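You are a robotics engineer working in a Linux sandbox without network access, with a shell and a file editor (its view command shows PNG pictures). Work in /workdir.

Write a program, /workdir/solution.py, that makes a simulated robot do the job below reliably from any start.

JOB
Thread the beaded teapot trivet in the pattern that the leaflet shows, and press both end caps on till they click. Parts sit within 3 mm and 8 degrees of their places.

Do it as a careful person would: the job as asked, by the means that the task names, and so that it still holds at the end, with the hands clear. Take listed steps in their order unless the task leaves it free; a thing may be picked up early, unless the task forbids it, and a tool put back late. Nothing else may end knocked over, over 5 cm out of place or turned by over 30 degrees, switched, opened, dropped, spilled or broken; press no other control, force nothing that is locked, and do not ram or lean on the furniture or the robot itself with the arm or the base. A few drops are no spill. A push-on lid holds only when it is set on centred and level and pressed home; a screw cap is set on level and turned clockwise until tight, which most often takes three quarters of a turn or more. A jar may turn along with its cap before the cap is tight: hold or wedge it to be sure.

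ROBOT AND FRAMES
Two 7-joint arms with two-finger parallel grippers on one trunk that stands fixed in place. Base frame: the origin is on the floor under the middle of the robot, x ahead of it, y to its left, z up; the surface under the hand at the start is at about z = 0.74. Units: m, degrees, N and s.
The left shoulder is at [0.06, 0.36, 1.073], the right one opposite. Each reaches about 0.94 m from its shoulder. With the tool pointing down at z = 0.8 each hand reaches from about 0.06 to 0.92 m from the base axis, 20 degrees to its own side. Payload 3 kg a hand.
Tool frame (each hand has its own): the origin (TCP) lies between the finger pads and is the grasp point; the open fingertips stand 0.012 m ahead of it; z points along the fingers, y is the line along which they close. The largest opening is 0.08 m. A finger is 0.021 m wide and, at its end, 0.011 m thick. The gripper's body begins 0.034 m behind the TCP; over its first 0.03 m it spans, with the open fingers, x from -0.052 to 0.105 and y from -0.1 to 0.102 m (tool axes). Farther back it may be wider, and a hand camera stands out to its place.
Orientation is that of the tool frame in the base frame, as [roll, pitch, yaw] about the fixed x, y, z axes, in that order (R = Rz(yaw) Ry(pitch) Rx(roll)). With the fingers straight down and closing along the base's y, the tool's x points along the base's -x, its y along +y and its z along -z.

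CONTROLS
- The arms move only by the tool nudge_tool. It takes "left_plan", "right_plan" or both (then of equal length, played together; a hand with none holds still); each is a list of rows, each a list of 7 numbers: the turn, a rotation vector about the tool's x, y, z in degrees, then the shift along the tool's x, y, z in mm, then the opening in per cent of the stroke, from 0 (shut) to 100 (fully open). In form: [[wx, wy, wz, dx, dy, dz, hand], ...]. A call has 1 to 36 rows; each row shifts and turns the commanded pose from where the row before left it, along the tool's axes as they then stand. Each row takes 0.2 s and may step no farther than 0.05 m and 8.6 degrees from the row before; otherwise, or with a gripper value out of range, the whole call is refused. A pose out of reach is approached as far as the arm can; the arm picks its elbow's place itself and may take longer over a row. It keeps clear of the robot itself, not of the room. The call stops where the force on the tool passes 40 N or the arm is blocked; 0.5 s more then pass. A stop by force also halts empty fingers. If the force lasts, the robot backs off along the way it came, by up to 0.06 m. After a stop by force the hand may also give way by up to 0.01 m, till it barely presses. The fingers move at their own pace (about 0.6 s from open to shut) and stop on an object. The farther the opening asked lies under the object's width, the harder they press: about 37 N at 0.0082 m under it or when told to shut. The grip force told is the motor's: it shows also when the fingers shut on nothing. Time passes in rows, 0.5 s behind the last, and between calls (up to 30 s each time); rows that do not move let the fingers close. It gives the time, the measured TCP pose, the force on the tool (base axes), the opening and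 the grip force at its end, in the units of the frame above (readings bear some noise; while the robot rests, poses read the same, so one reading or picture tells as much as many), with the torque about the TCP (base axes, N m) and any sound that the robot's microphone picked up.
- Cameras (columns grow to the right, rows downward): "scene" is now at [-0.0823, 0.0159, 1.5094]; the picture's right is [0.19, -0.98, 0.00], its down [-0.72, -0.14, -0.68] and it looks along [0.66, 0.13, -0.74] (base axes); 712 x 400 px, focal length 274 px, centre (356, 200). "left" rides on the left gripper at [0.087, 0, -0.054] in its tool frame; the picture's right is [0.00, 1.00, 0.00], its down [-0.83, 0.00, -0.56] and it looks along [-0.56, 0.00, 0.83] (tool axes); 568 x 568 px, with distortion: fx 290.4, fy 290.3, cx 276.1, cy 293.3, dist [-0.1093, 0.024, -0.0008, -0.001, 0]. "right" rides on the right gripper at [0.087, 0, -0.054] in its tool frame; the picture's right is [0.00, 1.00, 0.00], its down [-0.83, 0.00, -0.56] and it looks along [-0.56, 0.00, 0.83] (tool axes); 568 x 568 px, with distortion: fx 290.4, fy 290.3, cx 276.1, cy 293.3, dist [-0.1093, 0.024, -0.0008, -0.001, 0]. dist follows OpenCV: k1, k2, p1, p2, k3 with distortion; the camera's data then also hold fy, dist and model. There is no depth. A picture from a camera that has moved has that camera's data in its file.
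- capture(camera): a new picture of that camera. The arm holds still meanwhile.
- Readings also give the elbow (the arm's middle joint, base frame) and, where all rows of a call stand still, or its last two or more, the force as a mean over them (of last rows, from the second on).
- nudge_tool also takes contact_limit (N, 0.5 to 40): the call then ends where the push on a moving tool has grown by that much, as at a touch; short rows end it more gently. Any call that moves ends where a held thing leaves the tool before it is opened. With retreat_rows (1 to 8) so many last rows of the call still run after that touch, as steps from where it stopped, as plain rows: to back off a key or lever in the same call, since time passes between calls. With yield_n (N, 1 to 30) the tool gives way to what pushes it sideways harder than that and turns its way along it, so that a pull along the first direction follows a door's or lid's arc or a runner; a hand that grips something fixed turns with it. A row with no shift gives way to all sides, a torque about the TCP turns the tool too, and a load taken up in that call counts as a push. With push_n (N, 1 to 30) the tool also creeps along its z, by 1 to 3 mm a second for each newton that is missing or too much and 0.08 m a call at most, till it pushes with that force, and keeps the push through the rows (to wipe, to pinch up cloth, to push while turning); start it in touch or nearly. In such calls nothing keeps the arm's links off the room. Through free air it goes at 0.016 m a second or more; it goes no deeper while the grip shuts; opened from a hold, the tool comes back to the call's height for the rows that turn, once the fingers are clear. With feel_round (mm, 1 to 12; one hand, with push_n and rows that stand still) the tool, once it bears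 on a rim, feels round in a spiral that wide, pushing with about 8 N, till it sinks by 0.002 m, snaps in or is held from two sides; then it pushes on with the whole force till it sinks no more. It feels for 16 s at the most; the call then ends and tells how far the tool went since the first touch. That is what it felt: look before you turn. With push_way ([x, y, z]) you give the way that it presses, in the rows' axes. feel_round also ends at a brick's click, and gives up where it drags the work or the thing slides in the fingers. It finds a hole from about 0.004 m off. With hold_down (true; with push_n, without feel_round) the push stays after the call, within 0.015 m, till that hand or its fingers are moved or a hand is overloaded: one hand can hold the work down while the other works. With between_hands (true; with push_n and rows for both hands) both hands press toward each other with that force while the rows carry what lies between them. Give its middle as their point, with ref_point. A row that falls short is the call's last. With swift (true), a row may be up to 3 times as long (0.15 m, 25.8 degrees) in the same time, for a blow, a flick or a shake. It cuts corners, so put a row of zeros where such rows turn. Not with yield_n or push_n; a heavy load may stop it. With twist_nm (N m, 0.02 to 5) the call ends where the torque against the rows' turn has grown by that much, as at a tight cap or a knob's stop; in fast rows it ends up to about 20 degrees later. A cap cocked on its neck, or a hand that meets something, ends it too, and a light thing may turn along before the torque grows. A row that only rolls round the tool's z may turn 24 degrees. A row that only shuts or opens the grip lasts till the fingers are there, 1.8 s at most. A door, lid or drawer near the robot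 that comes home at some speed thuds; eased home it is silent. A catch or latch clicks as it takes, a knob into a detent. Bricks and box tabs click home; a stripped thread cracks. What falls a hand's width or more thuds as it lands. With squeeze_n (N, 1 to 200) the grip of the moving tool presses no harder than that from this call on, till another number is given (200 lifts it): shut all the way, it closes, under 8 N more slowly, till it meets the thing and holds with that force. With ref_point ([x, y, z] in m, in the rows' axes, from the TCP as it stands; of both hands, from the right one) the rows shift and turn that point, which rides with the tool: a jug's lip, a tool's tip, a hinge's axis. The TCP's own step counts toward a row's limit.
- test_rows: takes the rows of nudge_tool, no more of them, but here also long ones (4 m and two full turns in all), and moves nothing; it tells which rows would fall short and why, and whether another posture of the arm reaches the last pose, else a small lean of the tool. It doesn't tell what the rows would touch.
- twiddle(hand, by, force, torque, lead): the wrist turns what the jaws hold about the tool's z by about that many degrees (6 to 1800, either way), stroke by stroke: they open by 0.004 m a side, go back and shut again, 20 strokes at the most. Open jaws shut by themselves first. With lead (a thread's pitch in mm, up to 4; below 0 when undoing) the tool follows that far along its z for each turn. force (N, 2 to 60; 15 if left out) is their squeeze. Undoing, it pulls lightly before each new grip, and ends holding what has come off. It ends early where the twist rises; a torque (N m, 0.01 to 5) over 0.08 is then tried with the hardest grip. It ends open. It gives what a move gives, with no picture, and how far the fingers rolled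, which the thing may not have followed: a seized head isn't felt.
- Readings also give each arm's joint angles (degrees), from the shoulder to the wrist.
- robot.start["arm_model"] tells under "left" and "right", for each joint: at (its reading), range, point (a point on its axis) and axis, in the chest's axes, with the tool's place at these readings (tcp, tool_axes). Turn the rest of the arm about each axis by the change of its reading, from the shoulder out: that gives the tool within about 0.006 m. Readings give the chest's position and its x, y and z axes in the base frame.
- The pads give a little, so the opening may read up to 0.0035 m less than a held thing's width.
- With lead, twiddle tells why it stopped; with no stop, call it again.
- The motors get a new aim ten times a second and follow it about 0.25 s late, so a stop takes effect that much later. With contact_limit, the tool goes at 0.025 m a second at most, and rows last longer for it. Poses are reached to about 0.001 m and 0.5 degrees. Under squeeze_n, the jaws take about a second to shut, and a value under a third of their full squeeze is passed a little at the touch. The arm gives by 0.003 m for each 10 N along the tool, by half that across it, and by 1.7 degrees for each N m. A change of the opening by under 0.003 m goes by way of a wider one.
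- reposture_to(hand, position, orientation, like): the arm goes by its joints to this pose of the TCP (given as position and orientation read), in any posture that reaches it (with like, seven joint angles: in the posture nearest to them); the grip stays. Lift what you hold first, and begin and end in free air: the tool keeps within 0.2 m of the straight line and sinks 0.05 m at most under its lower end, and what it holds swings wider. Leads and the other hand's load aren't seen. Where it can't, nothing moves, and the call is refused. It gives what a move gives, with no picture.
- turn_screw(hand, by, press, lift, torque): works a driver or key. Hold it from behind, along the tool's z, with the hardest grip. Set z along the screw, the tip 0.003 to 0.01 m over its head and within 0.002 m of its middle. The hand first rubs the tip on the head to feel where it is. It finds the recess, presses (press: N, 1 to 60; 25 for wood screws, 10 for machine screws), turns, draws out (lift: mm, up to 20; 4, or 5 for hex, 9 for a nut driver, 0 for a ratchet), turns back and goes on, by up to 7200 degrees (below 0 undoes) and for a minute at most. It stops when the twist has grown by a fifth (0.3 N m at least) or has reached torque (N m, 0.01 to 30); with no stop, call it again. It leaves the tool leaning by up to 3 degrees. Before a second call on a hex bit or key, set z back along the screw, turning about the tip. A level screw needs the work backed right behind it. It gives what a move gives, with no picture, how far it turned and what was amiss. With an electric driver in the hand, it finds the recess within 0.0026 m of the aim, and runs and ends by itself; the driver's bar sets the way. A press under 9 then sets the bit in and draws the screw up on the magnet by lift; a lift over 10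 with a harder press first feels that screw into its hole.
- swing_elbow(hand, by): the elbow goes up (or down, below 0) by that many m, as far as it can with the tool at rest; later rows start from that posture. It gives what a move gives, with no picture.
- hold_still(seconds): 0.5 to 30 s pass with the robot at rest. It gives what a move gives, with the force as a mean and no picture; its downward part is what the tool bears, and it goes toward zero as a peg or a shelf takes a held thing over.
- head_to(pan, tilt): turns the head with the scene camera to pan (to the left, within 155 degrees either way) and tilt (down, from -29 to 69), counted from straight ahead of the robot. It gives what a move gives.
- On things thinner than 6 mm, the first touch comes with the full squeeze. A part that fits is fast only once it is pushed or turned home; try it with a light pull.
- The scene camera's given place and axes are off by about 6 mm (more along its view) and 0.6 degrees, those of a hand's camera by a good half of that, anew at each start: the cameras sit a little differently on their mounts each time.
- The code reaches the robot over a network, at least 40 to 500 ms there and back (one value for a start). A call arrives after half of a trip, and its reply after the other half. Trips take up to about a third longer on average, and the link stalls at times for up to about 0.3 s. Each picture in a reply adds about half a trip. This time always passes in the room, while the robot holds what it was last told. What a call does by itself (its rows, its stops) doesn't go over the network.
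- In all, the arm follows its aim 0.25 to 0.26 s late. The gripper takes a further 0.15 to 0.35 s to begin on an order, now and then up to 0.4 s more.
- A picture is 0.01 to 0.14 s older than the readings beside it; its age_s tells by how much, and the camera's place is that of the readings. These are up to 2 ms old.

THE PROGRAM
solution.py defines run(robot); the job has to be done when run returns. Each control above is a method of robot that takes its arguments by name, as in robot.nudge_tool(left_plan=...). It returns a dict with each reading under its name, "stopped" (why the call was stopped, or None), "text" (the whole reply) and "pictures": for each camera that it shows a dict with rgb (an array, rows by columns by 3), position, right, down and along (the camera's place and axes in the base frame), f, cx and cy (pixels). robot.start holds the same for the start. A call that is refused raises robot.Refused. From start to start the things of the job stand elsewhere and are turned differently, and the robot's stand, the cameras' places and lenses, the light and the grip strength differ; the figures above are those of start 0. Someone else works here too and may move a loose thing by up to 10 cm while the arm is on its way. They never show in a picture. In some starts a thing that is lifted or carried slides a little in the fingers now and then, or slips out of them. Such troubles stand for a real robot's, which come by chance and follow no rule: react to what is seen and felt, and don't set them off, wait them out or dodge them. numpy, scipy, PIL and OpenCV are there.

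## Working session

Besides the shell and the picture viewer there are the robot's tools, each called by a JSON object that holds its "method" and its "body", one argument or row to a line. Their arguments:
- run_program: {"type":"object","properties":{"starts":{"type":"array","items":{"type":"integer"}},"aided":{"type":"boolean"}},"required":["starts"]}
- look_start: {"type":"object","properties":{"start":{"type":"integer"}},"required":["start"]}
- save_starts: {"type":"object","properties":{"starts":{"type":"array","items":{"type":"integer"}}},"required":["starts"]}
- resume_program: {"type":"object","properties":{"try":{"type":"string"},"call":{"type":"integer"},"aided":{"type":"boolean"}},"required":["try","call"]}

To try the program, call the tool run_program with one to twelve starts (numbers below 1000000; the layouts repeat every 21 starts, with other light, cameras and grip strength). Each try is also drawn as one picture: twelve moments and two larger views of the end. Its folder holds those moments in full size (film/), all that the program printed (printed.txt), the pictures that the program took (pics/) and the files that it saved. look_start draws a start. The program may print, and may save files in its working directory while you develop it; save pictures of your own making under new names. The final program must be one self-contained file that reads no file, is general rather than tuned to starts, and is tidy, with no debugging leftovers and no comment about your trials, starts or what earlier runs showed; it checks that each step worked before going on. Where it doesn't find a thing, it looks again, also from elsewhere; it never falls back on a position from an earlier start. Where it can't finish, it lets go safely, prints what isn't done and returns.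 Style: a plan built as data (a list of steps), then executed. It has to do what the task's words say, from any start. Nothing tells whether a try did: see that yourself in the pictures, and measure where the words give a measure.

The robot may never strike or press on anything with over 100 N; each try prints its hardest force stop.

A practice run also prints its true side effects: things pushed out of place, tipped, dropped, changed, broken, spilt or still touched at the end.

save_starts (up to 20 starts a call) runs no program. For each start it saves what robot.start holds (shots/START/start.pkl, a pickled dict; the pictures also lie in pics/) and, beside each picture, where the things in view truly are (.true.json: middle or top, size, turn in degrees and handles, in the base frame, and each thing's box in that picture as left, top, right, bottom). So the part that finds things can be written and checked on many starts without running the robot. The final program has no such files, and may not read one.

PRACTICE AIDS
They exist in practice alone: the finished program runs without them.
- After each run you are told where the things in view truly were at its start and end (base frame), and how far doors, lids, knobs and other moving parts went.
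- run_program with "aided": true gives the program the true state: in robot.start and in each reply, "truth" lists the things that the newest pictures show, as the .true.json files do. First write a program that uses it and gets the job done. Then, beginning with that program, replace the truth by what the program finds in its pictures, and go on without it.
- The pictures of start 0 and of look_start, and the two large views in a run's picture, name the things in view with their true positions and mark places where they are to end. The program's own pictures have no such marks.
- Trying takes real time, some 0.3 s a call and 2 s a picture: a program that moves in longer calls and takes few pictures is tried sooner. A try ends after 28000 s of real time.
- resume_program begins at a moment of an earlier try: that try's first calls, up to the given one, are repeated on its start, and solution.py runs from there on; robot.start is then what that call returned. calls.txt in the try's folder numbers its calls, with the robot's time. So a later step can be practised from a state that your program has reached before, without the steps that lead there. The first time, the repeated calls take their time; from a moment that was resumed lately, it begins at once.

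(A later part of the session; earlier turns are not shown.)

View /tmp/a.png

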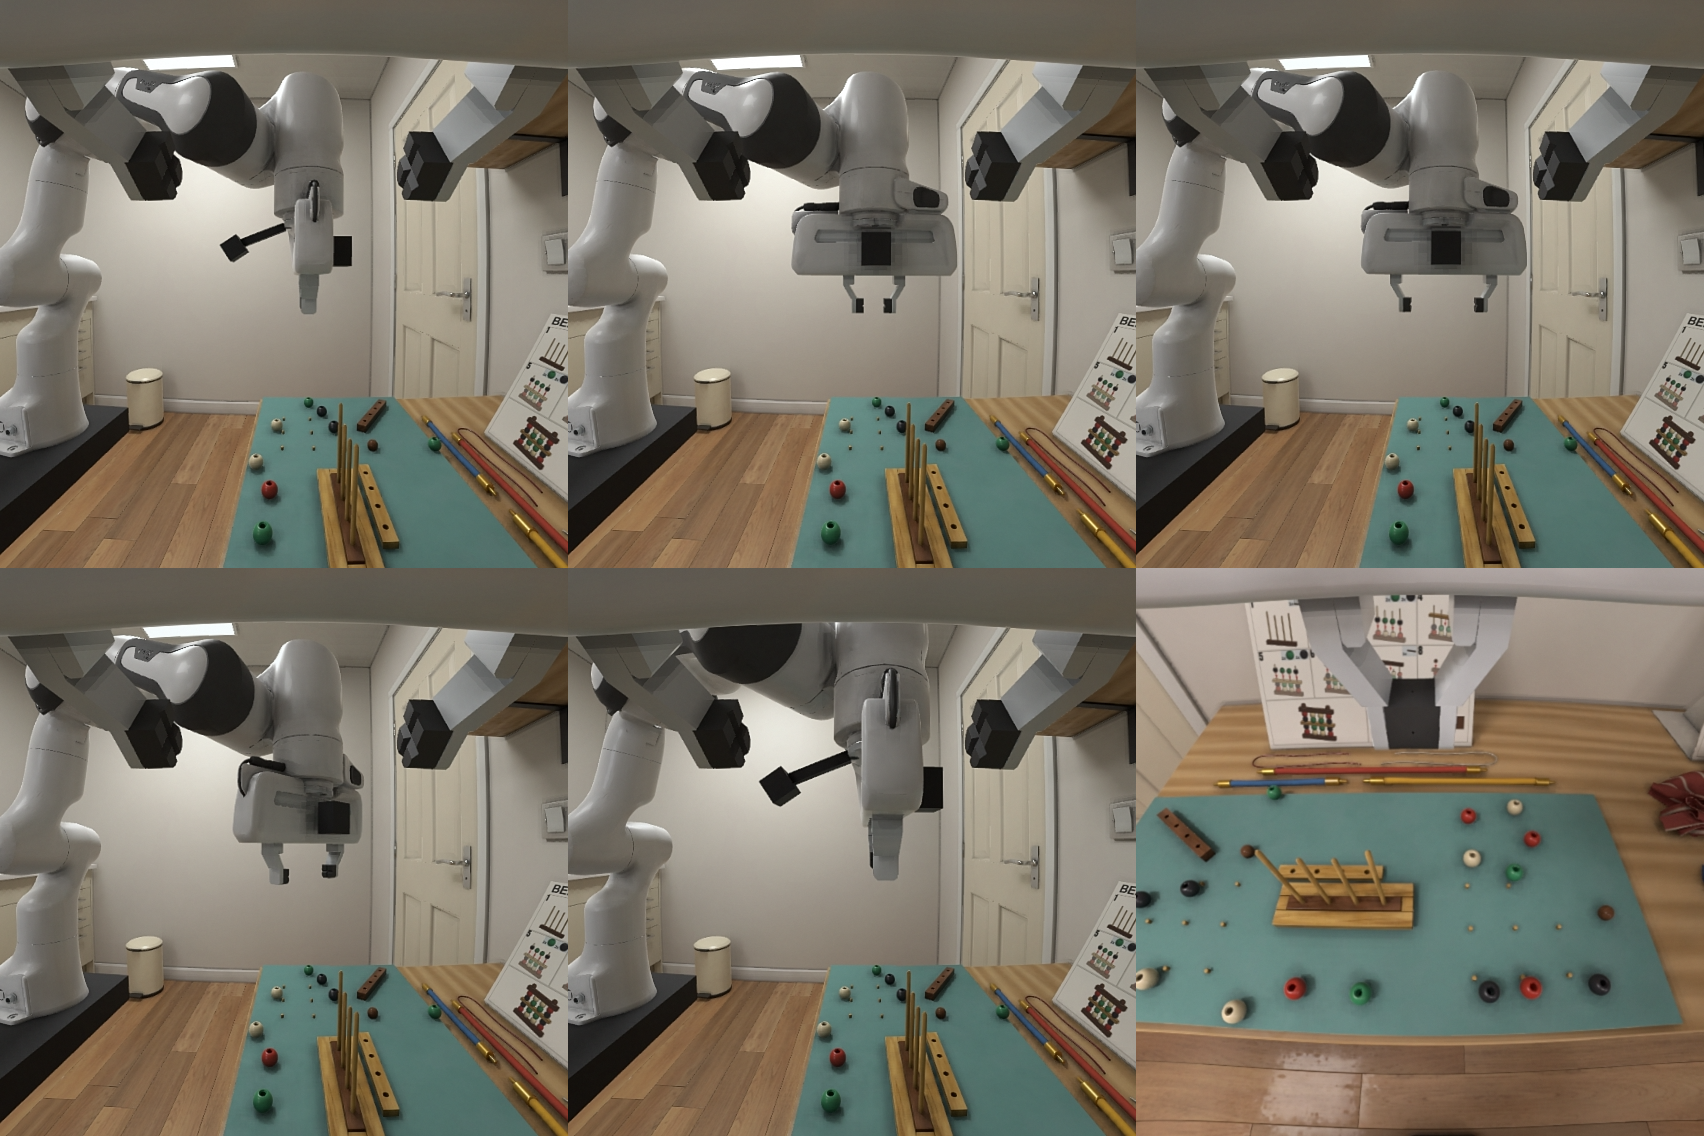

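```bash
cd /workdir; cat > dev/base0.py <<'EOF'
import numpy as np, cv2, pickle, time
from scipy.spatial.transform import Rotation as Rot

def rpy(o): return Rot.from_euler('xyz', o, degrees=True).as_matrix()
DOWN = np.diag([-1.0, 1.0, -1.0])
def Rz(a): return Rot.from_euler('z', a, degrees=True).as_matrix()
def Ry(a): return Rot.from_euler('y', a, degrees=True).as_matrix()
def Rx(a): return Rot.from_euler('x', a, degrees=True).as_matrix()

class Bot:
    def __init__(s, robot):
        s.r = robot; s.last = robot.start
        s.grip = {h: 100.0*min(1,robot.start[h+'_finger_gap']/0.08) for h in ('left','right')}
        s.cmd = {h: s.pose(h) for h in ('left','right')}
        s.log=[]
    def pose(s, h):
        return np.array(s.last[h+'_position']), rpy(s.last[h+'_orientation'])
    def rows(s, p0, R0, p1, R1, g, step=0.045, turn=8.0):
        rv = Rot.from_matrix(R0.T@R1).as_rotvec()
        n = int(max(1, np.ceil(np.linalg.norm(p1-p0)/step), np.ceil(np.degrees(np.linalg.norm(rv))/turn)))
        out=[]; R=R0
        for i in range(n):
            d = R.T@(p1-p0)/n*1000
            out.append([*np.degrees(rv/n), *d, g])
            R = R@Rot.from_rotvec(rv/n).as_matrix()
        return [[float(v) for v in r] for r in out]
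    def go(s, h, p, R, g=None, step=0.045, hold=0, **kw):
        if g is not None: s.grip[h]=g
        p0,R0 = s.cmd[h]
        p=np.array(p,float)
        rows = s.rows(p0,R0,p,R,s.grip[h],step)+[[0,0,0,0,0,0,s.grip[h]]]*hold
        for i in range(0,len(rows),36):
            s.last = s.r.nudge_tool(**{h+'_plan':rows[i:i+36]}, **kw)
        p1,R1=s.pose(h)
        s.cmd[h]=(p,R) if not s.last['stopped'] else (p1,R1)
        print('go',h,np.round(p,4),'err',np.round((p1-p)*1000,1),np.round(np.degrees(Rot.from_matrix(R.T@R1).as_rotvec()),2),s.last['stopped'],'t',s.last['time'], 'F',s.last[h+'_contact_force'],'gap',s.last[h+'_finger_gap'],s.last[h+'_gripper_force'])
        return s.last
    def cap(s, c):
        r = s.r.capture(camera=c)
        pic=r['pictures'][c]
        s.log.append(dict(cam=c,pic=pic,read={k:v for k,v in s.last.items() if k!='pictures'},truth=r.get('truth')))
        return pic
    def save(s):
        pickle.dump(s.log,open('log.pkl','wb'))
EOF
cat dev/base0.py > solution.py; cat >> solution.py <<'EOF'

def run(robot):
    b = Bot(robot)
    b.go('right',[0.45,-0.35,1.05],DOWN)
    for h in ('left','right'):
        for p,yaw,tilt in [((0.66,0.17,0.96),0,0),((0.70,0.17,0.97),0,25),((0.62,0.17,0.93),0,-25),((0.66,0.25,0.95),-50,0),((0.68,0.2,0.95),-90,0),
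                       ((0.66,0.25,1.02),0,20),((0.66,0.05,1.02),0,20),((0.66,0.10,0.95),45,0),((0.68,0.14,0.95),90,0),((0.68,0.14,0.95),90,25),((0.675,0.15,0.925),0,0),((0.675,0.2,0.925),0,0)]:
            b.go(h,p,Rz(yaw)@Ry(tilt)@DOWN); b.cap(h)
        if h=='left': b.go(h,[0.45,0.55,1.05],DOWN)
    b.save()
EOF
```

```text
(no output)
```

{"method": "run_program", "body": {
  "starts": [0],
  "aided": true
}}

```text
start 0: the program ran to its end; ended at 65 s after 50 calls; force stops 0; side effects: none; picture: runs/005_start0/film.png
truly, at the start (base frame, m): large red bead middle [0.803, -0.02, 0.763], turned 3.0 degrees; large cream bead middle [0.822, -0.098, 0.763], turned 24.0 degrees; large cream bead middle [0.725, -0.019, 0.763], turned 94.0 degrees; large red bead middle [0.55, 0.198, 0.763], turned -131.0 degrees; large black bead middle [0.549, -0.025, 0.763], turned -174.0 degrees; large green bead middle [0.547, 0.121, 0.763], turned 129.0 degrees; large green bead middle [0.702, -0.077, 0.763], turned 80.0 degrees; large black bead middle [0.552, -0.157, 0.763], turned -24.0 degrees; large black bead middle [0.654, 0.459, 0.763], turned 112.0 degrees; large green bead middle [0.857, 0.312, 0.763], turned -44.0 degrees; large green bead middle [0.626, 0.509, 0.763], turned 163.0 degrees; large black bead middle [0.673, 0.387, 0.763], turned 71.0 degrees; large red bead middle [0.552, -0.074, 0.763], turned -139.0 degrees; large cream bead middle [0.522, 0.265, 0.763], turned -96.0 degrees; large cream bead middle [0.551, 0.393, 0.763], turned 155.0 degrees; large red bead middle [0.759, -0.114, 0.763], turned 21.0 degrees
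truly, at the end (base frame, m): large red bead middle [0.803, -0.02, 0.763], turned 2.0 degrees; large cream bead middle [0.822, -0.098, 0.763], turned 24.0 degrees; large cream bead middle [0.725, -0.019, 0.763], turned 94.0 degrees; large red bead middle [0.55, 0.198, 0.763], turned -131.0 degrees; large green bead middle [0.547, 0.121, 0.763], turned 129.0 degrees; large green bead middle [0.702, -0.077, 0.763], turned 80.0 degrees; large black bead middle [0.654, 0.459, 0.763], turned 112.0 degrees; large green bead middle [0.857, 0.312, 0.763], turned -44.0 degrees; large green bead middle [0.626, 0.509, 0.763], turned 163.0 degrees; large black bead middle [0.673, 0.387, 0.763], turned 71.0 degrees; large cream bead middle [0.522, 0.265, 0.763], turned -96.0 degrees; large cream bead middle [0.551, 0.393, 0.763], turned 155.0 degrees; large red bead middle [0.759, -0.114, 0.763], turned 21.0 degrees; thin pale bar middle [0.704, 0.184, 0.757], turned -90.0 degrees; thick dark bar middle [0.773, 0.447, 0.76], turned 56.0 degrees; wooden end cap middle [0.738, 0.32, 0.761], turned -58.0 degrees
-0.18] None t 8.2 F [-0.2, 0.8, -0.5] gap 0.08 0.0
go left [0.66 0.25 0.95] err [-0.3  0.7  1. ] [0.3 0.  0.3] None t 10.6 F [-0.3, -0.6, 0.9] gap 0.08 0.0
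go left [0.68 0.2  0.95] err [0.3 0.4 0.6] [ 0.1 -0.1  0. ] None t 12.8 F [-0.2, -0.5, 0.0] gap 0.08 0.0
go left [0.66 0.25 1.02] err [0.5 1.  0.1] [ 0.04 -0.1  -0.38] None t 16.2 F [-0.7, -0.2, 0.8] gap 0.08 0.1
go left [0.66 0.05 1.02] err [-0.5 -0.1  0.5] [-0.23 -0.1  -0.19] None t 18.3 F [0.3, 1.4, 0.5] gap 0.08 0.0
go left [0.66 0.1  0.95] err [ 1.1 -0.4  0.9] [ 0.   0.3 -0.2] None t 20.8 F [0.2, 0.2, 1.0] gap 0.08 0.0
go left [0.68 0.14 0.95] err [0.5 0.4 0.5] [ 0.1 -0.  -0.2] None t 23.1 F [-0.5, -0.3, 0.6] gap 0.08 0.1
go left [0.68 0.14 0.95] err [0.5 0.5 0.5] [ 0.18 -0.   -0.18] None t 25.1 F [0.3, 0.8, 0.3] gap 0.08 0.0
go left [0.675 0.15  0.925] err [ 0.8 -0.4  0.5] [0.1 0.  0.1] None t 28.7 F [0.2, 0.0, 0.3] gap 0.08 0.1
go left [0.675 0.2   0.925] err [0.9 0.6 1.2] [ 0.2  0.1 -0. ] None t 30.2 F [0.4, 0.5, -0.9] gap 0.08 0.0
go left [0.45 0.55 1.05] err [-1.2  0.6  1.7] [0.3 0.  0.1] None t 33.3 F [0.4, -0.7, -0.7] gap 0.08 0.1
go right [0.66 0.17 0.96] err [0.1 0.3 2.5] [ 0. -0. -0.] None t 37.3 F [0.2, 0.7, -0.8] gap 0.08 0.1
go right [0.7  0.17 0.97] err [-39.9   0.1  -7.4] [  0. -25.  -0.] None t 38.6 F [0.8, 0.0, 0.2] gap 0.08 0.1
go right [0.62 0.17 0.93] err [-15.9  -1.9 -39.3] [ -0.15 -25.     0.23] None t 41.3 F [-0.2, 0.8, 0.0] gap 0.08 0.1
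go right [0.66 0.25 0.95] err [-28.   -1.5 -24.5] [-19.16 -16.15   0.24] None t 43.9 F [0.3, 0.7, -0.2] gap 0.08 0.0
go right [0.68 0.2  0.95] err [-30.6  -1.6 -14.5] [-24.7    0.18   0.14] None t 46.0 F [-0.5, -0.4, -0.8] gap 0.08 0.1
go right [0.66 0.25 1.02] err [-57.3  -3.5 -32.6] [ -1.73 -25.83   3.31] None t 49.8 F [0.0, 0.0, 0.1] gap 0.08 0.0
go right [0.66 0.05 1.02] err [-71.5  -5.3 -36.3] [ -1.82 -25.83   3.29] None t 52.5 F [-1.0, -0.1, 0.0] gap 0.08 0.2
go right [0.66 0.1  0.95] err [-36.5  -3.6 -28.8] [ 18.15 -18.63   3.69] None t 55.1 F [-0.8, -0.5, 0.9] gap 0.08 0.1
go right [0.68 0.14 0.95] err [-35.7  -5.1 -18.3] [25.73 -0.35  3.91] None t 57.4 F [-0.4, 0.1, 0.3] gap 0.08 0.0
go right [0.68 0.14 0.95] err [-35.4  -4.9 -19.7] [21.85 -0.4  14.21] None t 59.2 F [-0.6, 0.6, -0.1] gap 0.08 0.0
go right [0.675 0.15  0.925] err [-22.3  -5.7 -17.9] [ -0.34 -25.73   3.84] None t 62.8 F [0.0, 0.2, -0.3] gap 0.08 0.0
go right [0.675 0.2   0.925] err [-21.5  -4.5 -19.5] [ -0.12 -25.73   3.98] None t 64.2 F [-0.4, -0.2, 1.0] gap 0.08 0.1
```

```bash
cd /workdir; ls runs/005_start0; cat > dev/ba.py <<'EOF'
import pickle,numpy as np,cv2,sys
from scipy.spatial.transform import Rotation as Rot
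from scipy.optimize import least_squares
log=pickle.load(open('runs/005_start0/log.pkl','rb'))
print(log[13]['read']['text'])
seen={}
for e in log:
    for t in e['truth'] or []:
        if 'bead' not in t['name']: seen[(t['name'],tuple(t.get('centre',[0])))]=t
for t in seen.values(): print(t)
W=np.zeros((568*3,568*4,3),np.uint8)
for i,e in enumerate(log[:12]):
    W[i//4*568:i//4*568+568,i%4*568:i%4*568+568]=e['pic']['rgb'][::-1,::-1]
cv2.imwrite('/tmp/a.png',cv2.resize(W[...,::-1],None,fx=0.8,fy=0.8,interpolation=cv2.INTER_AREA))
EOF
python3 dev/ba.py
```

```text
calls.txt
film
film.png
log.pkl
pics
printed.txt
solution.py
time: 38.6
left_position: [0.4489, 0.5505, 1.0517]
left_orientation: [-179.9, -0.1, 180.0]
left_contact_force: [0.1, 0.7, -0.1]
left_ft_torque: [0.0, -0.03, -0.02]
left_finger_gap: 0.08
left_gripper_force: 0.0
left_joint angles: [-13.5, -18.8, -12.1, 141.3, -4.5, 57.3, -22.6]
left_elbow: [0.0333, 0.371, 1.3968]
right_position: [0.6601, 0.1701, 0.9626]
right_orientation: [-180.0, 0.0, -180.0]
right_contact_force: [0.8, 0.0, 0.2]
right_ft_torque: [0.0, -0.01, -0.02]
right_finger_gap: 0.08
right_gripper_force: 0.1
right_joint angles: [38.9, 67.5, 9.0, 27.4, -8.3, 85.4, 43.1]
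right_elbow: [0.3031, -0.1467, 1.1188]
right hand out of reach, approached as far as the arm can: row 1 (row 1: the arm is stretched; short by 0.011 m and 6.0 degrees)
right joints allow a turn about the tool's z of: [80.0, -250.0]
chest position: [0.0, 0.0001, 1.0731]
chest axes: [[1.0, 0.0, 0.0], [0.0, 1.0, 0.0], [0.0, 0.0, 1.0]]
head pan, tilt: [11.1, 47.4]
```

View /tmp/a.png

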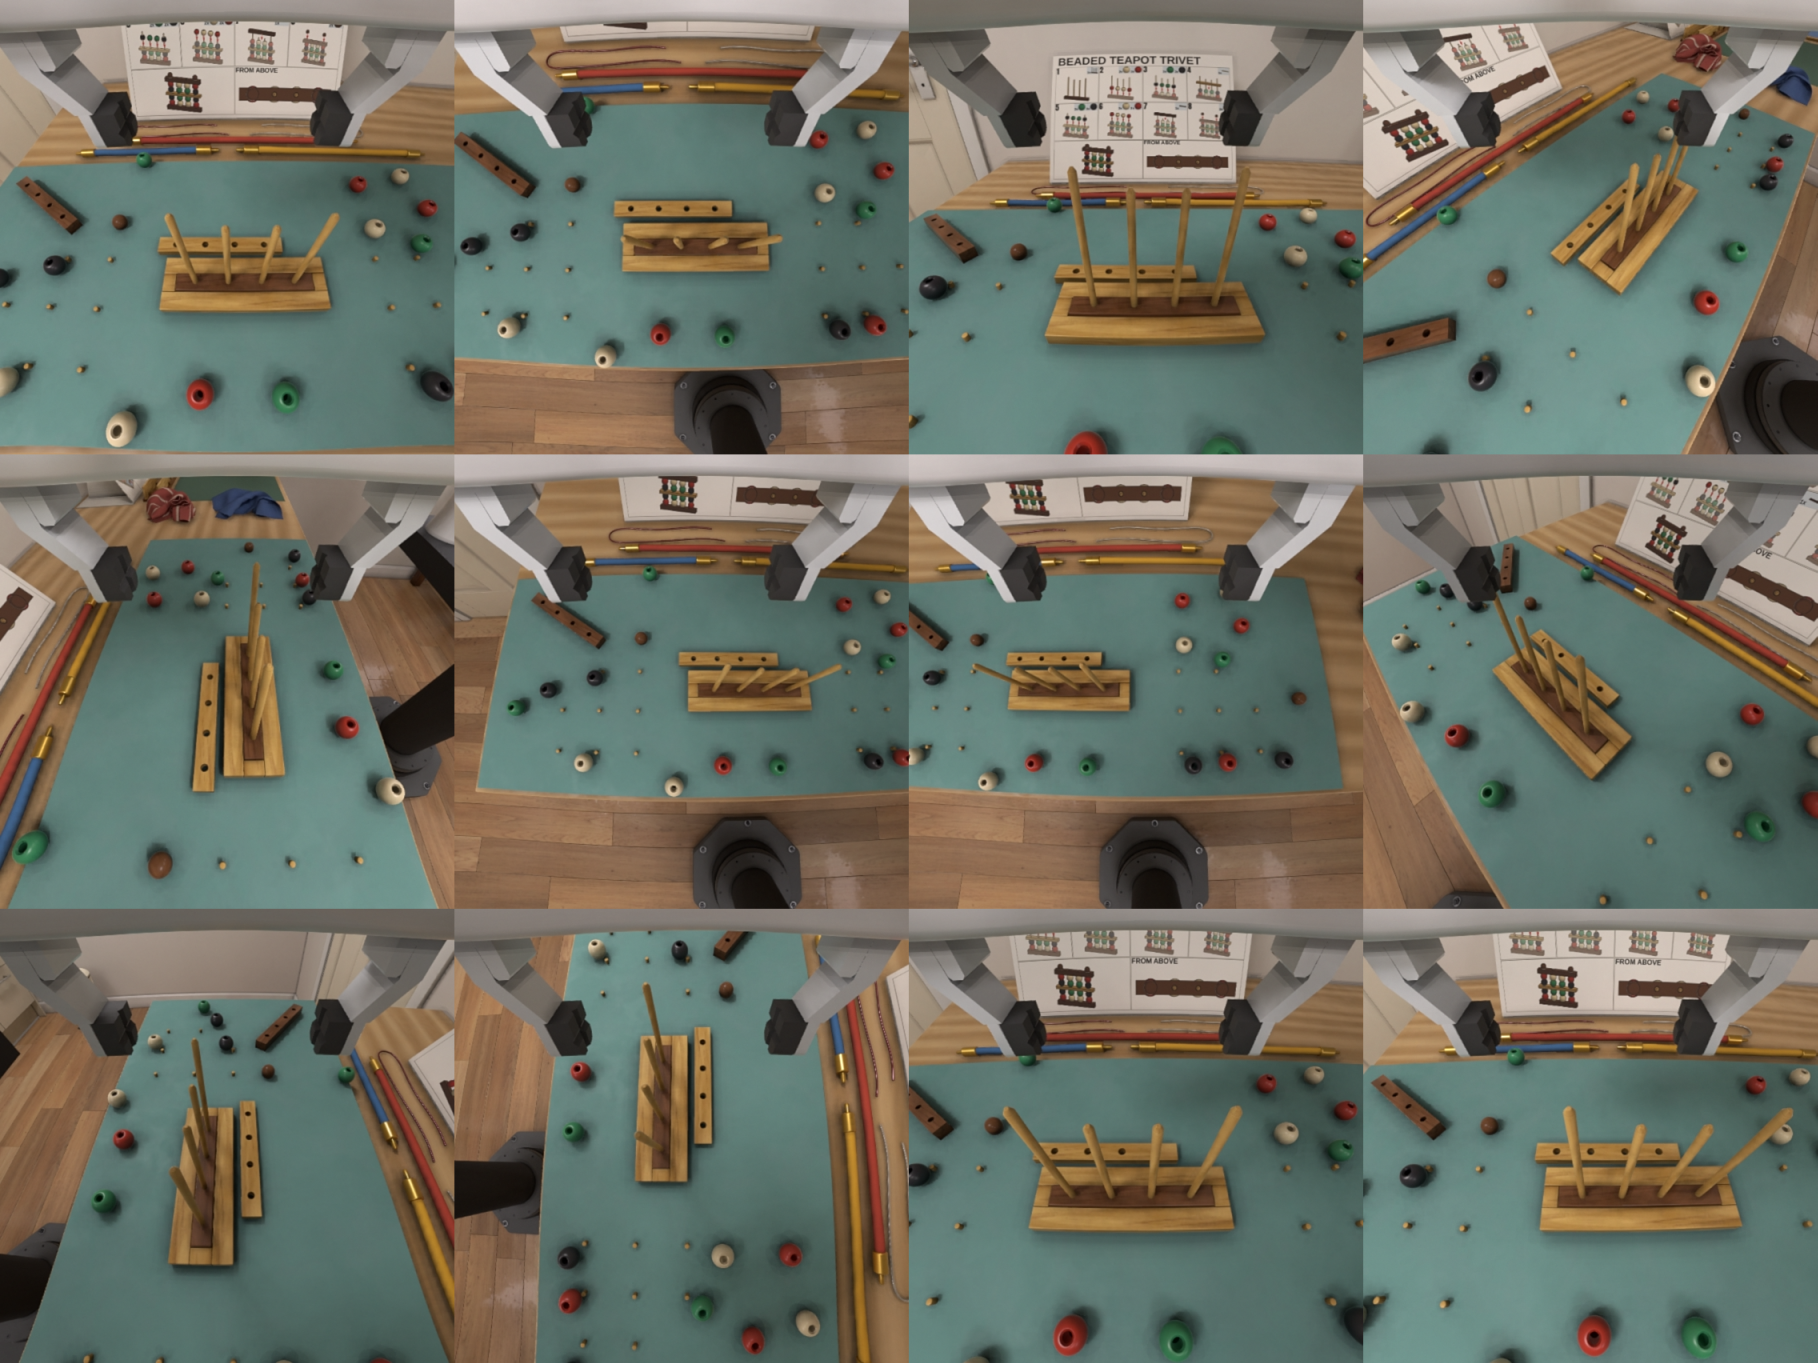

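```bash
cd /workdir; cat > dev/vis0.py <<'EOF'
import numpy as np, cv2
from scipy.spatial.transform import Rotation as Rot
from scipy.optimize import least_squares
def unit(v): v=np.asarray(v,float); return v/np.linalg.norm(v,axis=-1,keepdims=True)
class View:
    def __init__(s,pic,R=None,p=None):
        s.rgb=pic['rgb']; s.K=np.array([[pic['f'],0,pic['cx']],[0,pic.get('fy',pic['f']),pic['cy']],[0,0,1]])
        s.dist=np.array(pic.get('dist',np.zeros(5)),float)
        if R is None:
            R=np.column_stack([pic['right'],pic['down'],pic['along']]); u,_,vt=np.linalg.svd(R); R=u@vt; p=np.array(pic['position'],float)
        s.R,s.p=R,p
        s.lab=cv2.cvtColor(s.rgb.astype(np.float32)/255,cv2.COLOR_RGB2Lab)
    def pix(s,c):
        x=c[...,0]/c[...,2]; y=c[...,1]/c[...,2]; r2=x*x+y*y; k1,k2,p1,p2,k3=s.dist
        k=1+r2*(k1+r2*(k2+r2*k3))
        return np.stack([s.K[0,0]*(x*k+2*p1*x*y+p2*(r2+2*x*x))+s.K[0,2], s.K[1,1]*(y*k+p1*(r2+2*y*y)+2*p2*x*y)+s.K[1,2]],-1)
    def project(s,P): return s.pix((np.asarray(P)-s.p)@s.R)
    def dirs(s,uv):
        uv=np.asarray(uv,float); q=cv2.undistortPointsIter(uv.reshape(-1,1,2),s.K,s.dist,None,None,(3,30,1e-9)).reshape(uv.shape)
        return unit(np.concatenate([q,np.ones(q.shape[:-1]+(1,))],-1))
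    def rays(s,uv): return s.dirs(uv)@s.R.T
    def sample(s,uv,img=None):
        img=s.lab if img is None else img
        return cv2.remap(img,uv[...,0].astype(np.float32),uv[...,1].astype(np.float32),cv2.INTER_CUBIC,borderMode=cv2.BORDER_REPLICATE)
def fit_ball(v,P,r,search=0.5):
    c=(np.asarray(P)-v.p)@v.R; d=unit(c); a=r/np.sqrt(c@c-r*r)
    for it,span in enumerate((search,0.25,0.15)):
        e1=unit(np.cross([0,1,0],d)); e2=np.cross(d,e1)
        phi=np.arange(72)*2*np.pi/72; u=np.stack([np.cos(phi),np.sin(phi)],1)
        w=max(a*span,3/290)
        rho=np.arange(a-w,a+w,0.25/290)
        pts=d+(u@np.array([e1,e2]))[:,None,:]*rho[None,:,None]
        S=v.sample(v.pix(pts))
        S=cv2.GaussianBlur(S,(0,0),sigmaX=2,sigmaY=0.7)
        G=np.linalg.norm(np.gradient(S,axis=1)*[0.7,1,1],axis=2)
        if it==0:
            best=None
            g=np.arange(-w,w,0.5/290)
            X,Y=np.meshgrid(g,g); 
            idx=np.clip(np.round((a+X[...,None]*u[:,0]+Y[...,None]*u[:,1]-rho[0])/(rho[1]-rho[0])).astype(int),0,len(rho)-1)
            sc=np.sqrt(G)[np.arange(72),idx].mean(-1); i=np.unravel_index(sc.argmax(),sc.shape)
            d=unit(d+X[i]*e1+Y[i]*e2); continue
        k=np.clip((G*np.exp(-((rho-a)/w)**2)).argmax(1),1,len(rho)-2); ar=np.arange(72)
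        g0,g1,g2=G[ar,k-1],G[ar,k],G[ar,k+1]
        rr=rho[k]+np.clip(0.5*(g0-g2)/(g0-2*g1+g2-1e-9),-1,1)*(rho[1]-rho[0])
        A=np.column_stack([u,np.ones(72)]); wt=np.ones(72)
        for _ in range(8):
            x=np.linalg.lstsq(A*wt[:,None],rr*wt,rcond=None)[0]; res=(rr-A@x)*290
            wt=1/np.sqrt(1+(res/0.4)**2)
        d=unit(d+x[0]*e1+x[1]*e2); a=x[2]
    return d,a,np.median(np.abs(res))
EOF
cat > dev/ba.py <<'EOF'
import pickle,json,sys
sys.path.insert(0,'dev')
from vis0 import *
log=pickle.load(open('runs/005_start0/log.pkl','rb'))
T=json.load(open('shots/0/pics/000_scene.true.json'))['things']
B=np.array([t['centre'] for t in T])
for hand,es in (('left',log[:12]),('right',log[12:])):
    obs=[]
    for i,e in enumerate(es):
        v=View(e['pic'])
        for j,P in enumerate(B):
            c=(P-v.p)@v.R
            if c[2]<0.05 or np.hypot(*c[:2])/c[2]>1.3: continue
            uv=v.project(P)
            if not(30<uv[0]<538 and 30<uv[1]<370): continue
            el=np.degrees(np.arccos(unit(v.p-P)[2]))
            if el>58: continue
            d,a,res=fit_ball(v,P,0.0125,0.6)
            if res<0.3: obs.append((i,j,d,a,res))
    print(hand,len(obs))
    I=np.array([o[0] for o in obs]);J=np.array([o[1] for o in obs]);D=np.array([o[2] for o in obs]);Aa=np.array([o[3] for o in obs])
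    nomR=np.column_stack([[0,1,0],[-0.827,0,-0.562],[-0.562,0,0.827]]); u,_,vt=np.linalg.svd(nomR); nomR=u@vt
    for mode in ('cam','tcp'):
        if mode=='cam':
            vs=[View(e['pic']) for e in es]; Rs=np.array([v.R for v in vs]); ps=np.array([v.p for v in vs])
        else:
            Rt=np.array([Rot.from_euler('xyz',e['read'][hand+'_orientation'],degrees=True).as_matrix() for e in es]); pt=np.array([e['read'][hand+'_position'] for e in es])
            Rs=Rt@nomR; ps=pt+Rt@np.array([0.087,0,-0.054])
        def f(x,full=False):
            R=Rs@Rot.from_rotvec(x[:3]).as_matrix(); p=ps+Rs@x[3:6]; Bx=B+x[6:].reshape(-1,3)
            c=np.einsum('nij,ni->nj',R[I],Bx[J]-p[I])
            r=np.cross(unit(c),D)*290
            if full: return r,c
            return np.concatenate([r.ravel(),x[6:]/0.002*0.3])
        s=least_squares(f,np.zeros(6+48),loss='soft_l1',f_scale=0.3,x_scale=1e-3)
        r,c=f(s.x,True); n=np.linalg.norm(r,axis=1)
        print(mode,'rot',np.round(np.degrees(s.x[:3]),2),'t',np.round(s.x[3:6]*1000,2),'med',np.median(n),'per view',np.round([np.median(n[I==i]) for i in range(12)],2))
        print('  bead dev mean',np.round(s.x[6:].reshape(-1,3).mean(0)*1000,2),'std',np.round(s.x[6:].reshape(-1,3).std(0)*1000,2))
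        dist=np.linalg.norm(c,axis=1); rad=dist*np.sin(np.arctan(Aa))
        for col in ('red','cream','black','green'):
            m=np.array([col in T[j]['name'] for j in J]); print('   ',col,np.round(np.median(rad[m])*1000,2),np.round(np.std(rad[m])*1000,2),end='')
        print()
EOF
python3 dev/ba.py
```

```text
left 76
cam rot [ 0.26 -0.03  0.13] t [-4.22 -1.39  0.96] med 0.09285381837381608 per view [0.09 0.05 0.13 0.15 0.17 0.09 0.06 0.13 0.08 0.09 0.1  0.1 ]
  bead dev mean [ 0.46  0.46 -0.19] std [0.23 0.23 0.34]
    red 12.03 0.09    cream 12.42 0.1    black 11.99 0.1    green 12.11 0.13
tcp rot [ 0.12 -0.1   0.17] t [-3.88 -1.97  3.06] med 0.3065792795277199 per view [0.45 0.32 0.26 0.73 0.41 0.23 0.26 0.31 0.3  0.11 0.44 0.33]
  bead dev mean [-0.07  0.36  0.44] std [0.71 1.12 0.68]
    red 11.96 0.08    cream 12.35 0.1    black 11.92 0.1    green 12.05 0.12
right 61
cam rot [ 0.07  0.07 -0.26] t [-1.01  4.34  0.81] med 0.14033777217069462 per view [0.13 0.14  nan 0.22 0.19 0.07 0.16 0.1  0.18 0.13 0.02  nan]
  bead dev mean [ 0.82 -0.05  1.14] std [0.33 0.3  0.61]
    red 12.06 0.06    cream 12.35 0.15    black 12.15 0.11    green 12.19 0.16
tcp rot [-0.09  0.04 -0.13] t [-0.81  3.65  0.89] med 0.16487439306282548 per view [0.15 0.13  nan 0.31 0.39 0.11 0.07 0.38 0.35 0.19 0.08  nan]
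  bead dev mean [-0.41  0.37  0.48] std [0.19 0.31 0.6 ]
    red 12.06 0.07    cream 12.35 0.13    black 12.12 0.08    green 12.19 0.17
numpy/_core/fromnumeric.py:3860: RuntimeWarning: Mean of empty slice.
  return _methods._mean(a, axis=axis, dtype=dtype,
numpy/_core/_methods.py:144: RuntimeWarning: invalid value encountered in scalar divide
  ret = ret.dtype.type(ret / rcount)
```

```bash
cd /workdir; cat > dev/geo.py <<'EOF'
import pickle,json,sys
sys.path.insert(0,'dev')
from vis0 import *
log=pickle.load(open('runs/005_start0/log.pkl','rb'))
def cal(e):
    v=View(e['pic']); return View(e['pic'],v.R@Rot.from_rotvec(np.radians([0.26,-0.03,0.13])).as_matrix(),v.p+v.R@np.array([-4.22,-1.39,0.96])/1000)
V=[cal(e) for e in log[:12]]
def ortho(v,o,a,b,w,h,res=0.00025):
    A,Bb=np.meshgrid(np.arange(w)*res,np.arange(h)*res)
    P=np.array(o)+A[...,None]*np.array(a)+Bb[...,None]*np.array(b)
    return v.sample(v.project(P),v.rgb)
def grid(im,res,x0,y0,sx,sy,step=0.01):
    im=im.copy()
    n=int(step/res)
    for i in range(0,im.shape[1],n):
        im[:8,i]=255; im[::4,i]=(im[::4,i]*0.6).astype(np.uint8)
        if i%(2*n)==0: cv2.putText(im,'%d'%round((x0+sx*i*res)*1000),(i+2,20),0,0.4,(255,255,255),1)
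    for i in range(0,im.shape[0],n):
        im[i,:8]=255; im[i,::4]=(im[i,::4]*0.6).astype(np.uint8)
        cv2.putText(im,'%d'%round((y0+sy*i*res)*1000),(2,i+12),0,0.4,(255,255,255),1)
    return im
if __name__=='__main__':
    # find plane of rods: x
    ims=[]
    for k in (2,10):
        ims.append(grid(ortho(V[k],[0.649,0.25,0.92],[0,-1,0],[0,0,-1],800,720),0.00025,0.25,0.92,-1,-1))
    top=[]
    for k,z in ((1,0.766),(9,0.766)):
        top.append(grid(ortho(V[k],[0.73,0.27,z],[0,-1,0],[-1,0,0],800,520),0.00025,0.27,0.73,-1,-1))
    cv2.imwrite('/tmp/a.png',np.vstack([np.hstack(ims),np.hstack(top)])[...,::-1])
EOF
python3 dev/geo.py; python3 - <<'EOF'
import pickle
log=pickle.load(open('/workdir/runs/005_start0/log.pkl','rb'))
seen={}
for e in log:
    for t in (e['truth'] or [])+(e['read'].get('truth') or []):
        seen[t['name']]=t
for t in seen.values(): print(t)
EOF
```

```text
{'name': 'large red bead', 'centre': [0.759, -0.114, 0.763], 'size': [0.025, 0.025, 0.022], 'yaw': 21.0, 'tilt': 0, 'foot_top_z': [0.752, 0.774]}
{'name': 'large cream bead', 'centre': [0.551, 0.393, 0.763], 'size': [0.025, 0.025, 0.022], 'yaw': 155.0, 'tilt': 0, 'foot_top_z': [0.752, 0.774]}
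{'name': 'large black bead', 'centre': [0.673, 0.387, 0.763], 'size': [0.025, 0.025, 0.022], 'yaw': 71.0, 'tilt': 0, 'foot_top_z': [0.752, 0.774]}
{'name': 'large green bead', 'centre': [0.626, 0.509, 0.763], 'size': [0.025, 0.025, 0.022], 'yaw': 163.0, 'tilt': 0, 'foot_top_z': [0.752, 0.774]}
```

View /tmp/a.png

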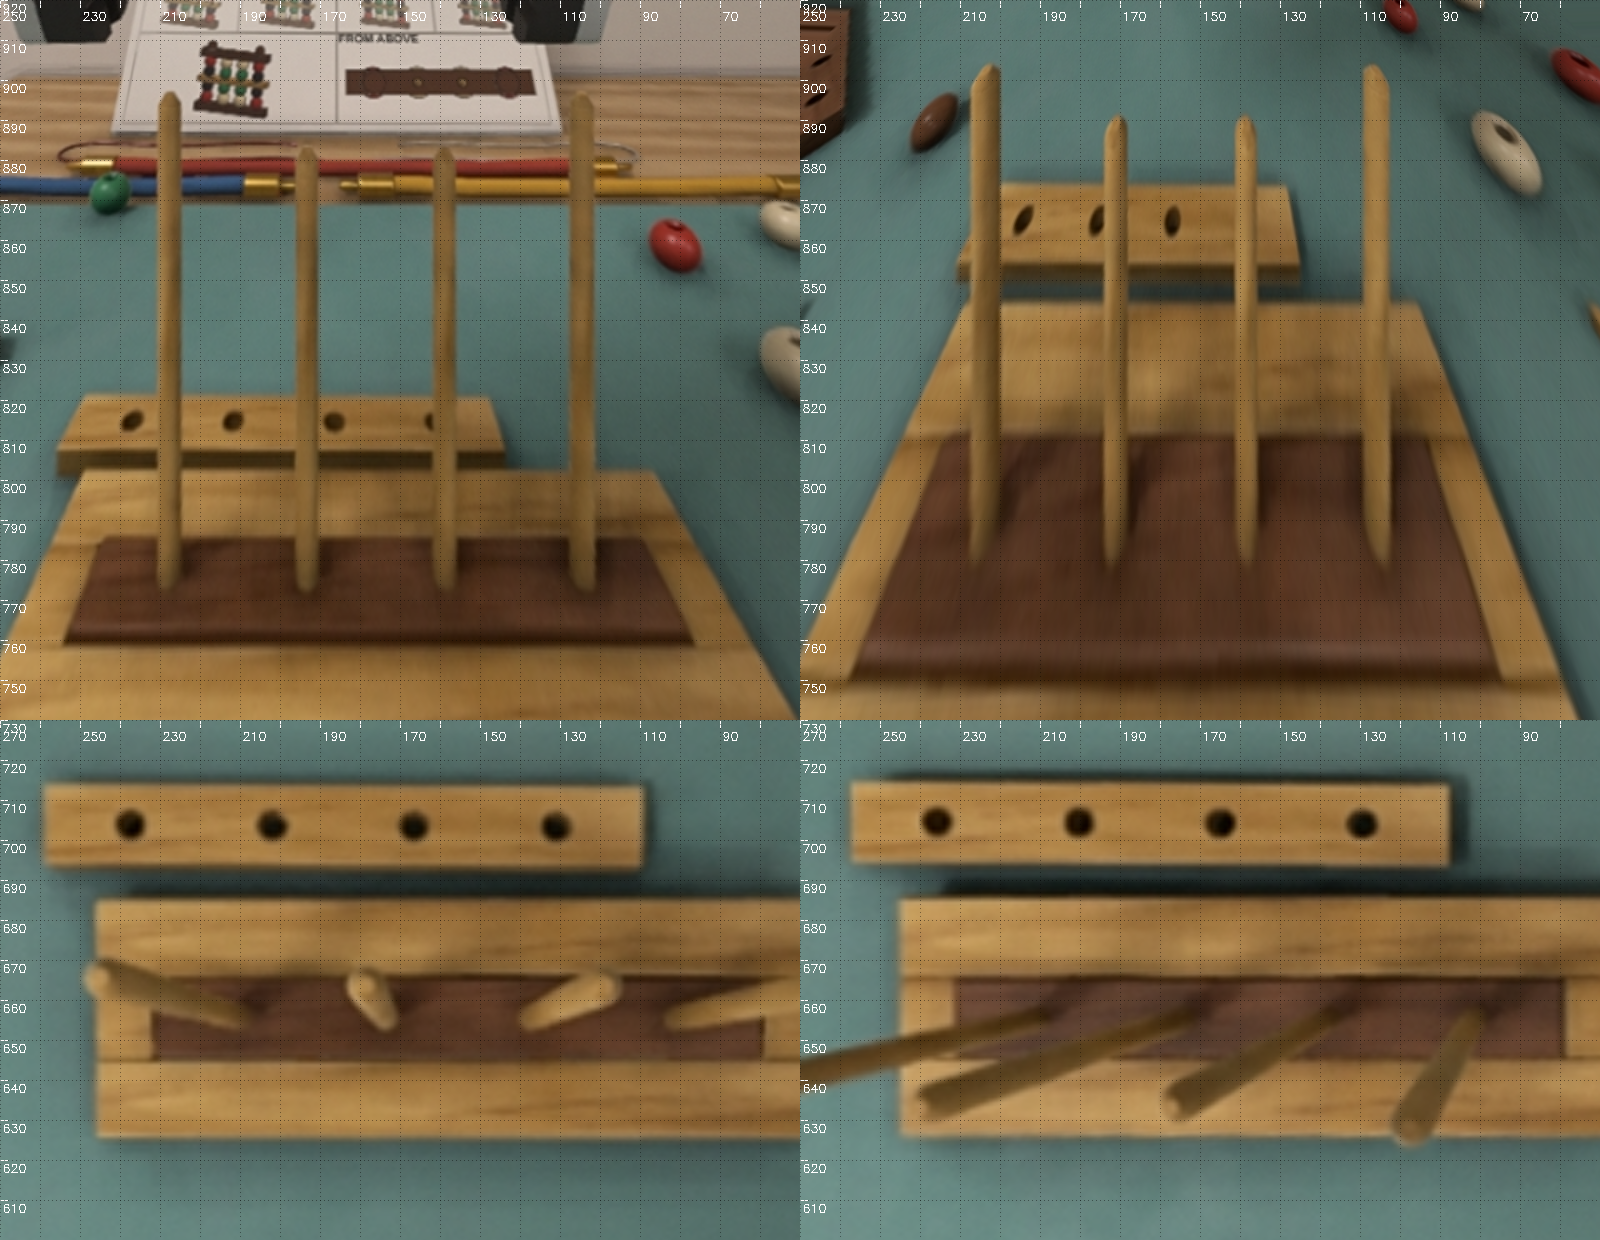

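```bash
cd /workdir; cat > dev/geo2.py <<'EOF'
import sys; sys.path.insert(0,'dev')
from geo import *
ims=[]
for k in (2,10):
    ims.append(grid(ortho(V[k],[0.6555,0.25,0.91],[0,-1,0],[0,0,-1],800,660),0.00025,0.25,0.91,-1,-1))
top=[]
# pale bar at z .762 , dark bar at z .768
u=np.array([np.cos(np.radians(56)),np.sin(np.radians(56)),0]); w=np.array([-u[1],u[0],0])
a=[]
for k,z in ((1,0.762),(9,0.762)):
    a.append(grid(ortho(V[k],[0.73,0.28,z],[0,-1,0],[-1,0,0],800,200),0.00025,0.28,0.73,-1,-1))
b=[]
for k,z in ((1,0.768),(5,0.768)):
    b.append(grid(ortho(V[k],np.array([0.773,0.447,z])-0.1*u+0.02*w,u,-w,800,200),0.00025,-0.1,0.02,1,-1))
c=[]
for k,z in ((1,0.766),(5,0.766)):
    c.append(grid(ortho(V[k],[0.70,0.26,z],[0,-1,0],[-1,0,0],800,320),0.00025,0.26,0.70,-1,-1))
cv2.imwrite('/tmp/a.png',np.vstack([np.hstack(ims),np.hstack(a),np.hstack(b),np.hstack(c)])[...,::-1])
for k in range(12):
    P=np.array([0.738,0.32,0.761]); uv=V[k].project(P)
    if 30<uv[0]<538 and 30<uv[1]<370:
        d,a_,res=fit_ball(V[k],P,0.0105); ray=V[k].R@d; t=(P-V[k].p)@ray
        print(k,np.round(V[k].p+t*ray,4),round(t*np.sin(np.arctan(a_))*1000,2),res)
EOF
python3 dev/geo2.py
```

```text
0 [0.7378 0.3197 0.7607] 10.11 0.2609518587991453
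1 [0.7383 0.3199 0.7611] 9.88 0.21090554939301337
2 [0.7375 0.3199 0.7603] 10.23 0.21847283187102332
3 [0.7378 0.3205 0.7609] 10.03 0.22699038029821583
4 [0.7382 0.3204 0.7611] 9.71 0.15602211764060123
5 [0.7382 0.32   0.7611] 9.81 0.19486784224582898
6 [0.7381 0.3194 0.7606] 10.03 0.1731207990696308
8 [0.7387 0.3191 0.7602] 10.18 0.3394708790840009
10 [0.7378 0.3197 0.7606] 10.24 0.2917665274335716
11 [0.7378 0.3198 0.7607] 10.09 0.29574643994969674
```

View /tmp/a.png

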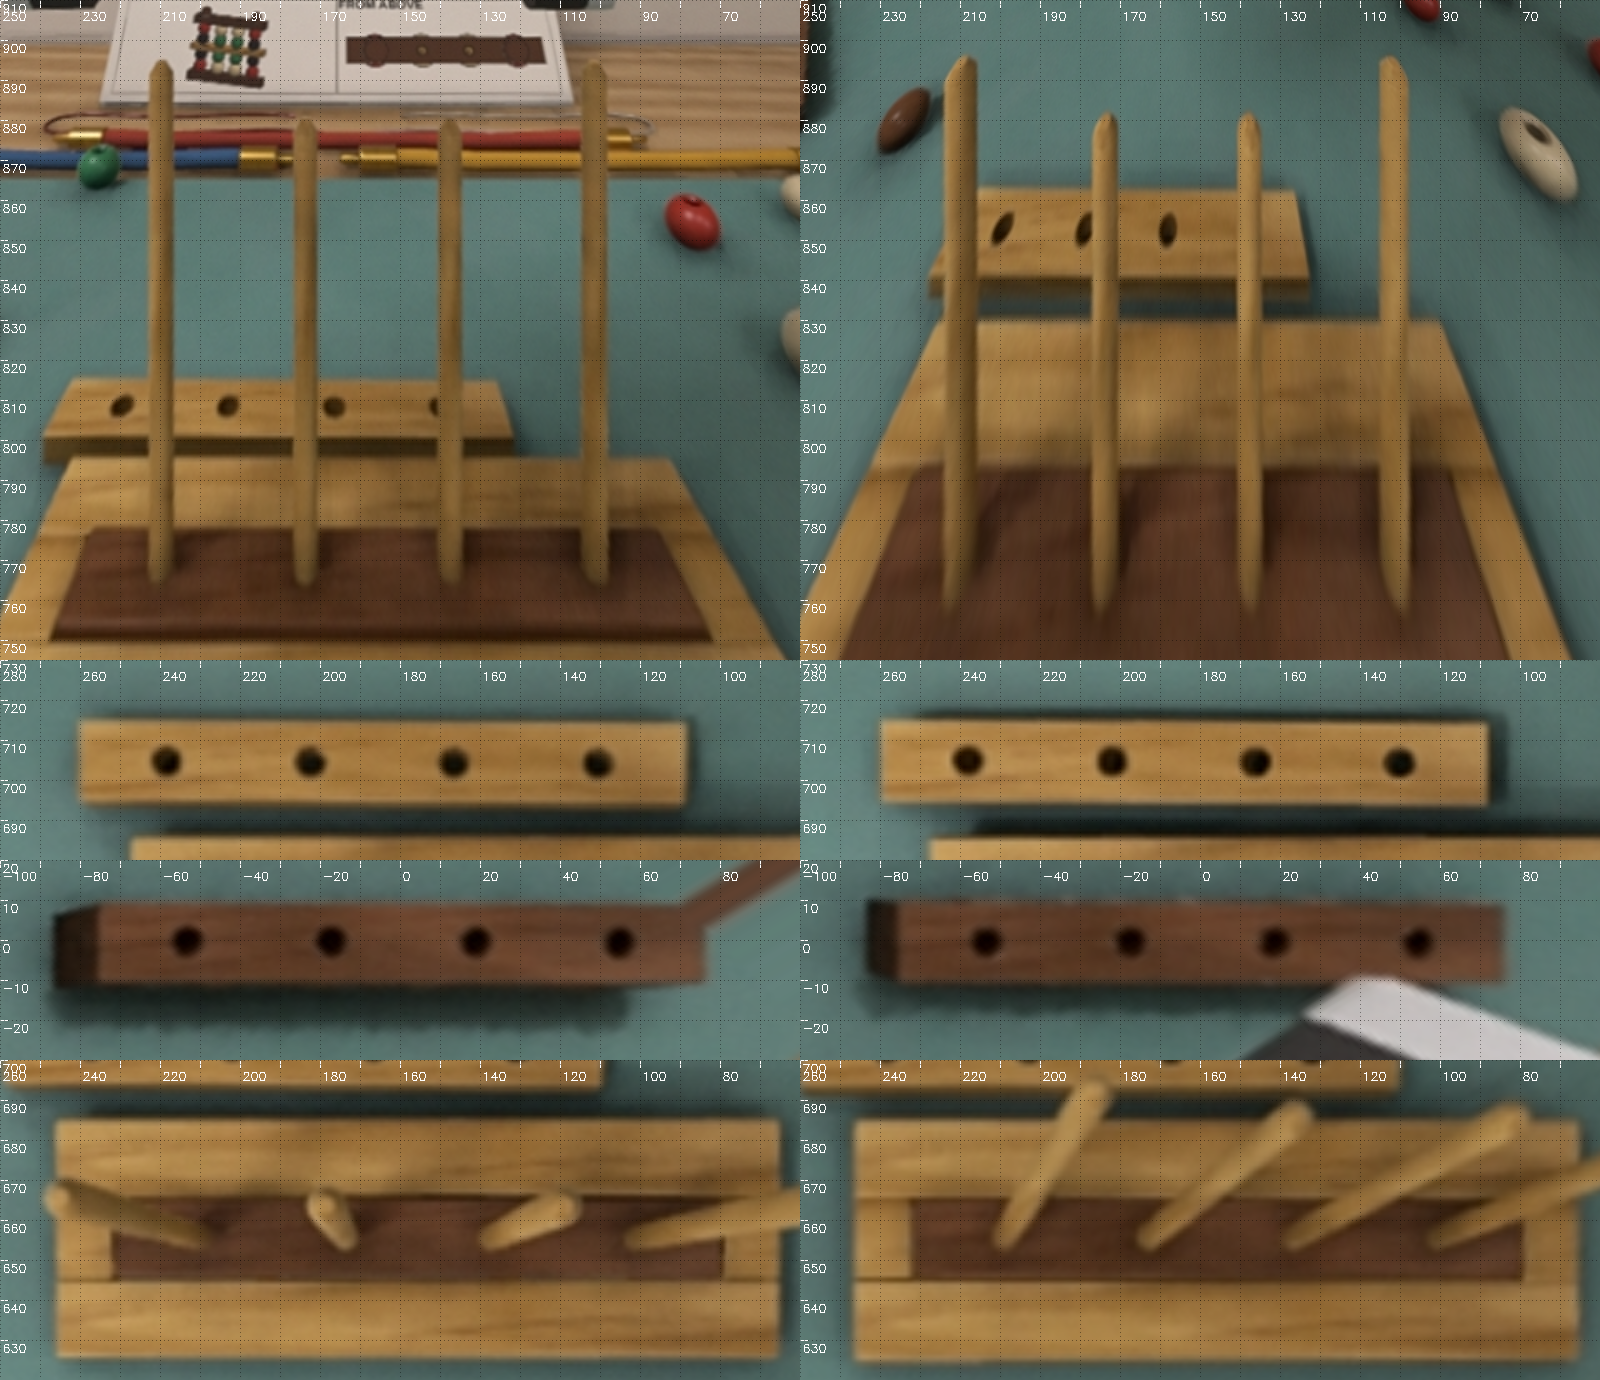

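```bash
cd /workdir; cat > dev/layouts.py <<'EOF'
import pickle,json,sys
sys.path.insert(0,'dev')
from vis0 import *
res=0.00125
def one(s):
    d=pickle.load(open(f'shots/{s}/start.pkl','rb'))
    T=json.load(open(f'shots/{s}/pics/000_scene.true.json'))['things']
    cy=np.mean([d['left_position'][1],d['right_position'][1]])
    Y,X=np.meshgrid(0.62-np.arange(800)*res,0.97-np.arange(430)*res)
    P=np.stack([X,Y,np.full_like(X,0.76)],-1)
    out=None;best=None
    for c in ('scene','left','right'):
        v=View(d['pictures'][c]); uv=v.project(P); im=v.sample(uv,v.rgb)
        cc=(P-v.p)@v.R
        if c=='scene': out=im; best=np.full(X.shape,9.); continue
        u,w=uv[...,0],uv[...,1]
        ok=(u>0)&(u<567)&(w>0)&(w<490)&(cc[...,2]>0.05)&(np.hypot(cc[...,0],cc[...,1])/cc[...,2]<1.6)
        ok&=~((w>365)&(np.abs(u-288)>95)&(np.abs(u-288)<165+(w-365)*1.2))
        dist=np.linalg.norm(cc,axis=-1); m=ok&(dist<best)
        out[m]=im[m]; best[m]=dist[m]
    cv2.putText(out,str(s),(5,25),0,0.9,(255,255,0),2)
    return out
for k,rng in enumerate((range(0,8),range(8,14),range(14,20))):
    ims=[one(s) for s in rng]
    cv2.imwrite(f'/tmp/l{k}.png',np.vstack([np.hstack(ims[i:i+2]) for i in range(0,len(ims),2)])[...,::-1])
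EOF
python3 dev/layouts.py
```

```text
(no output)
```

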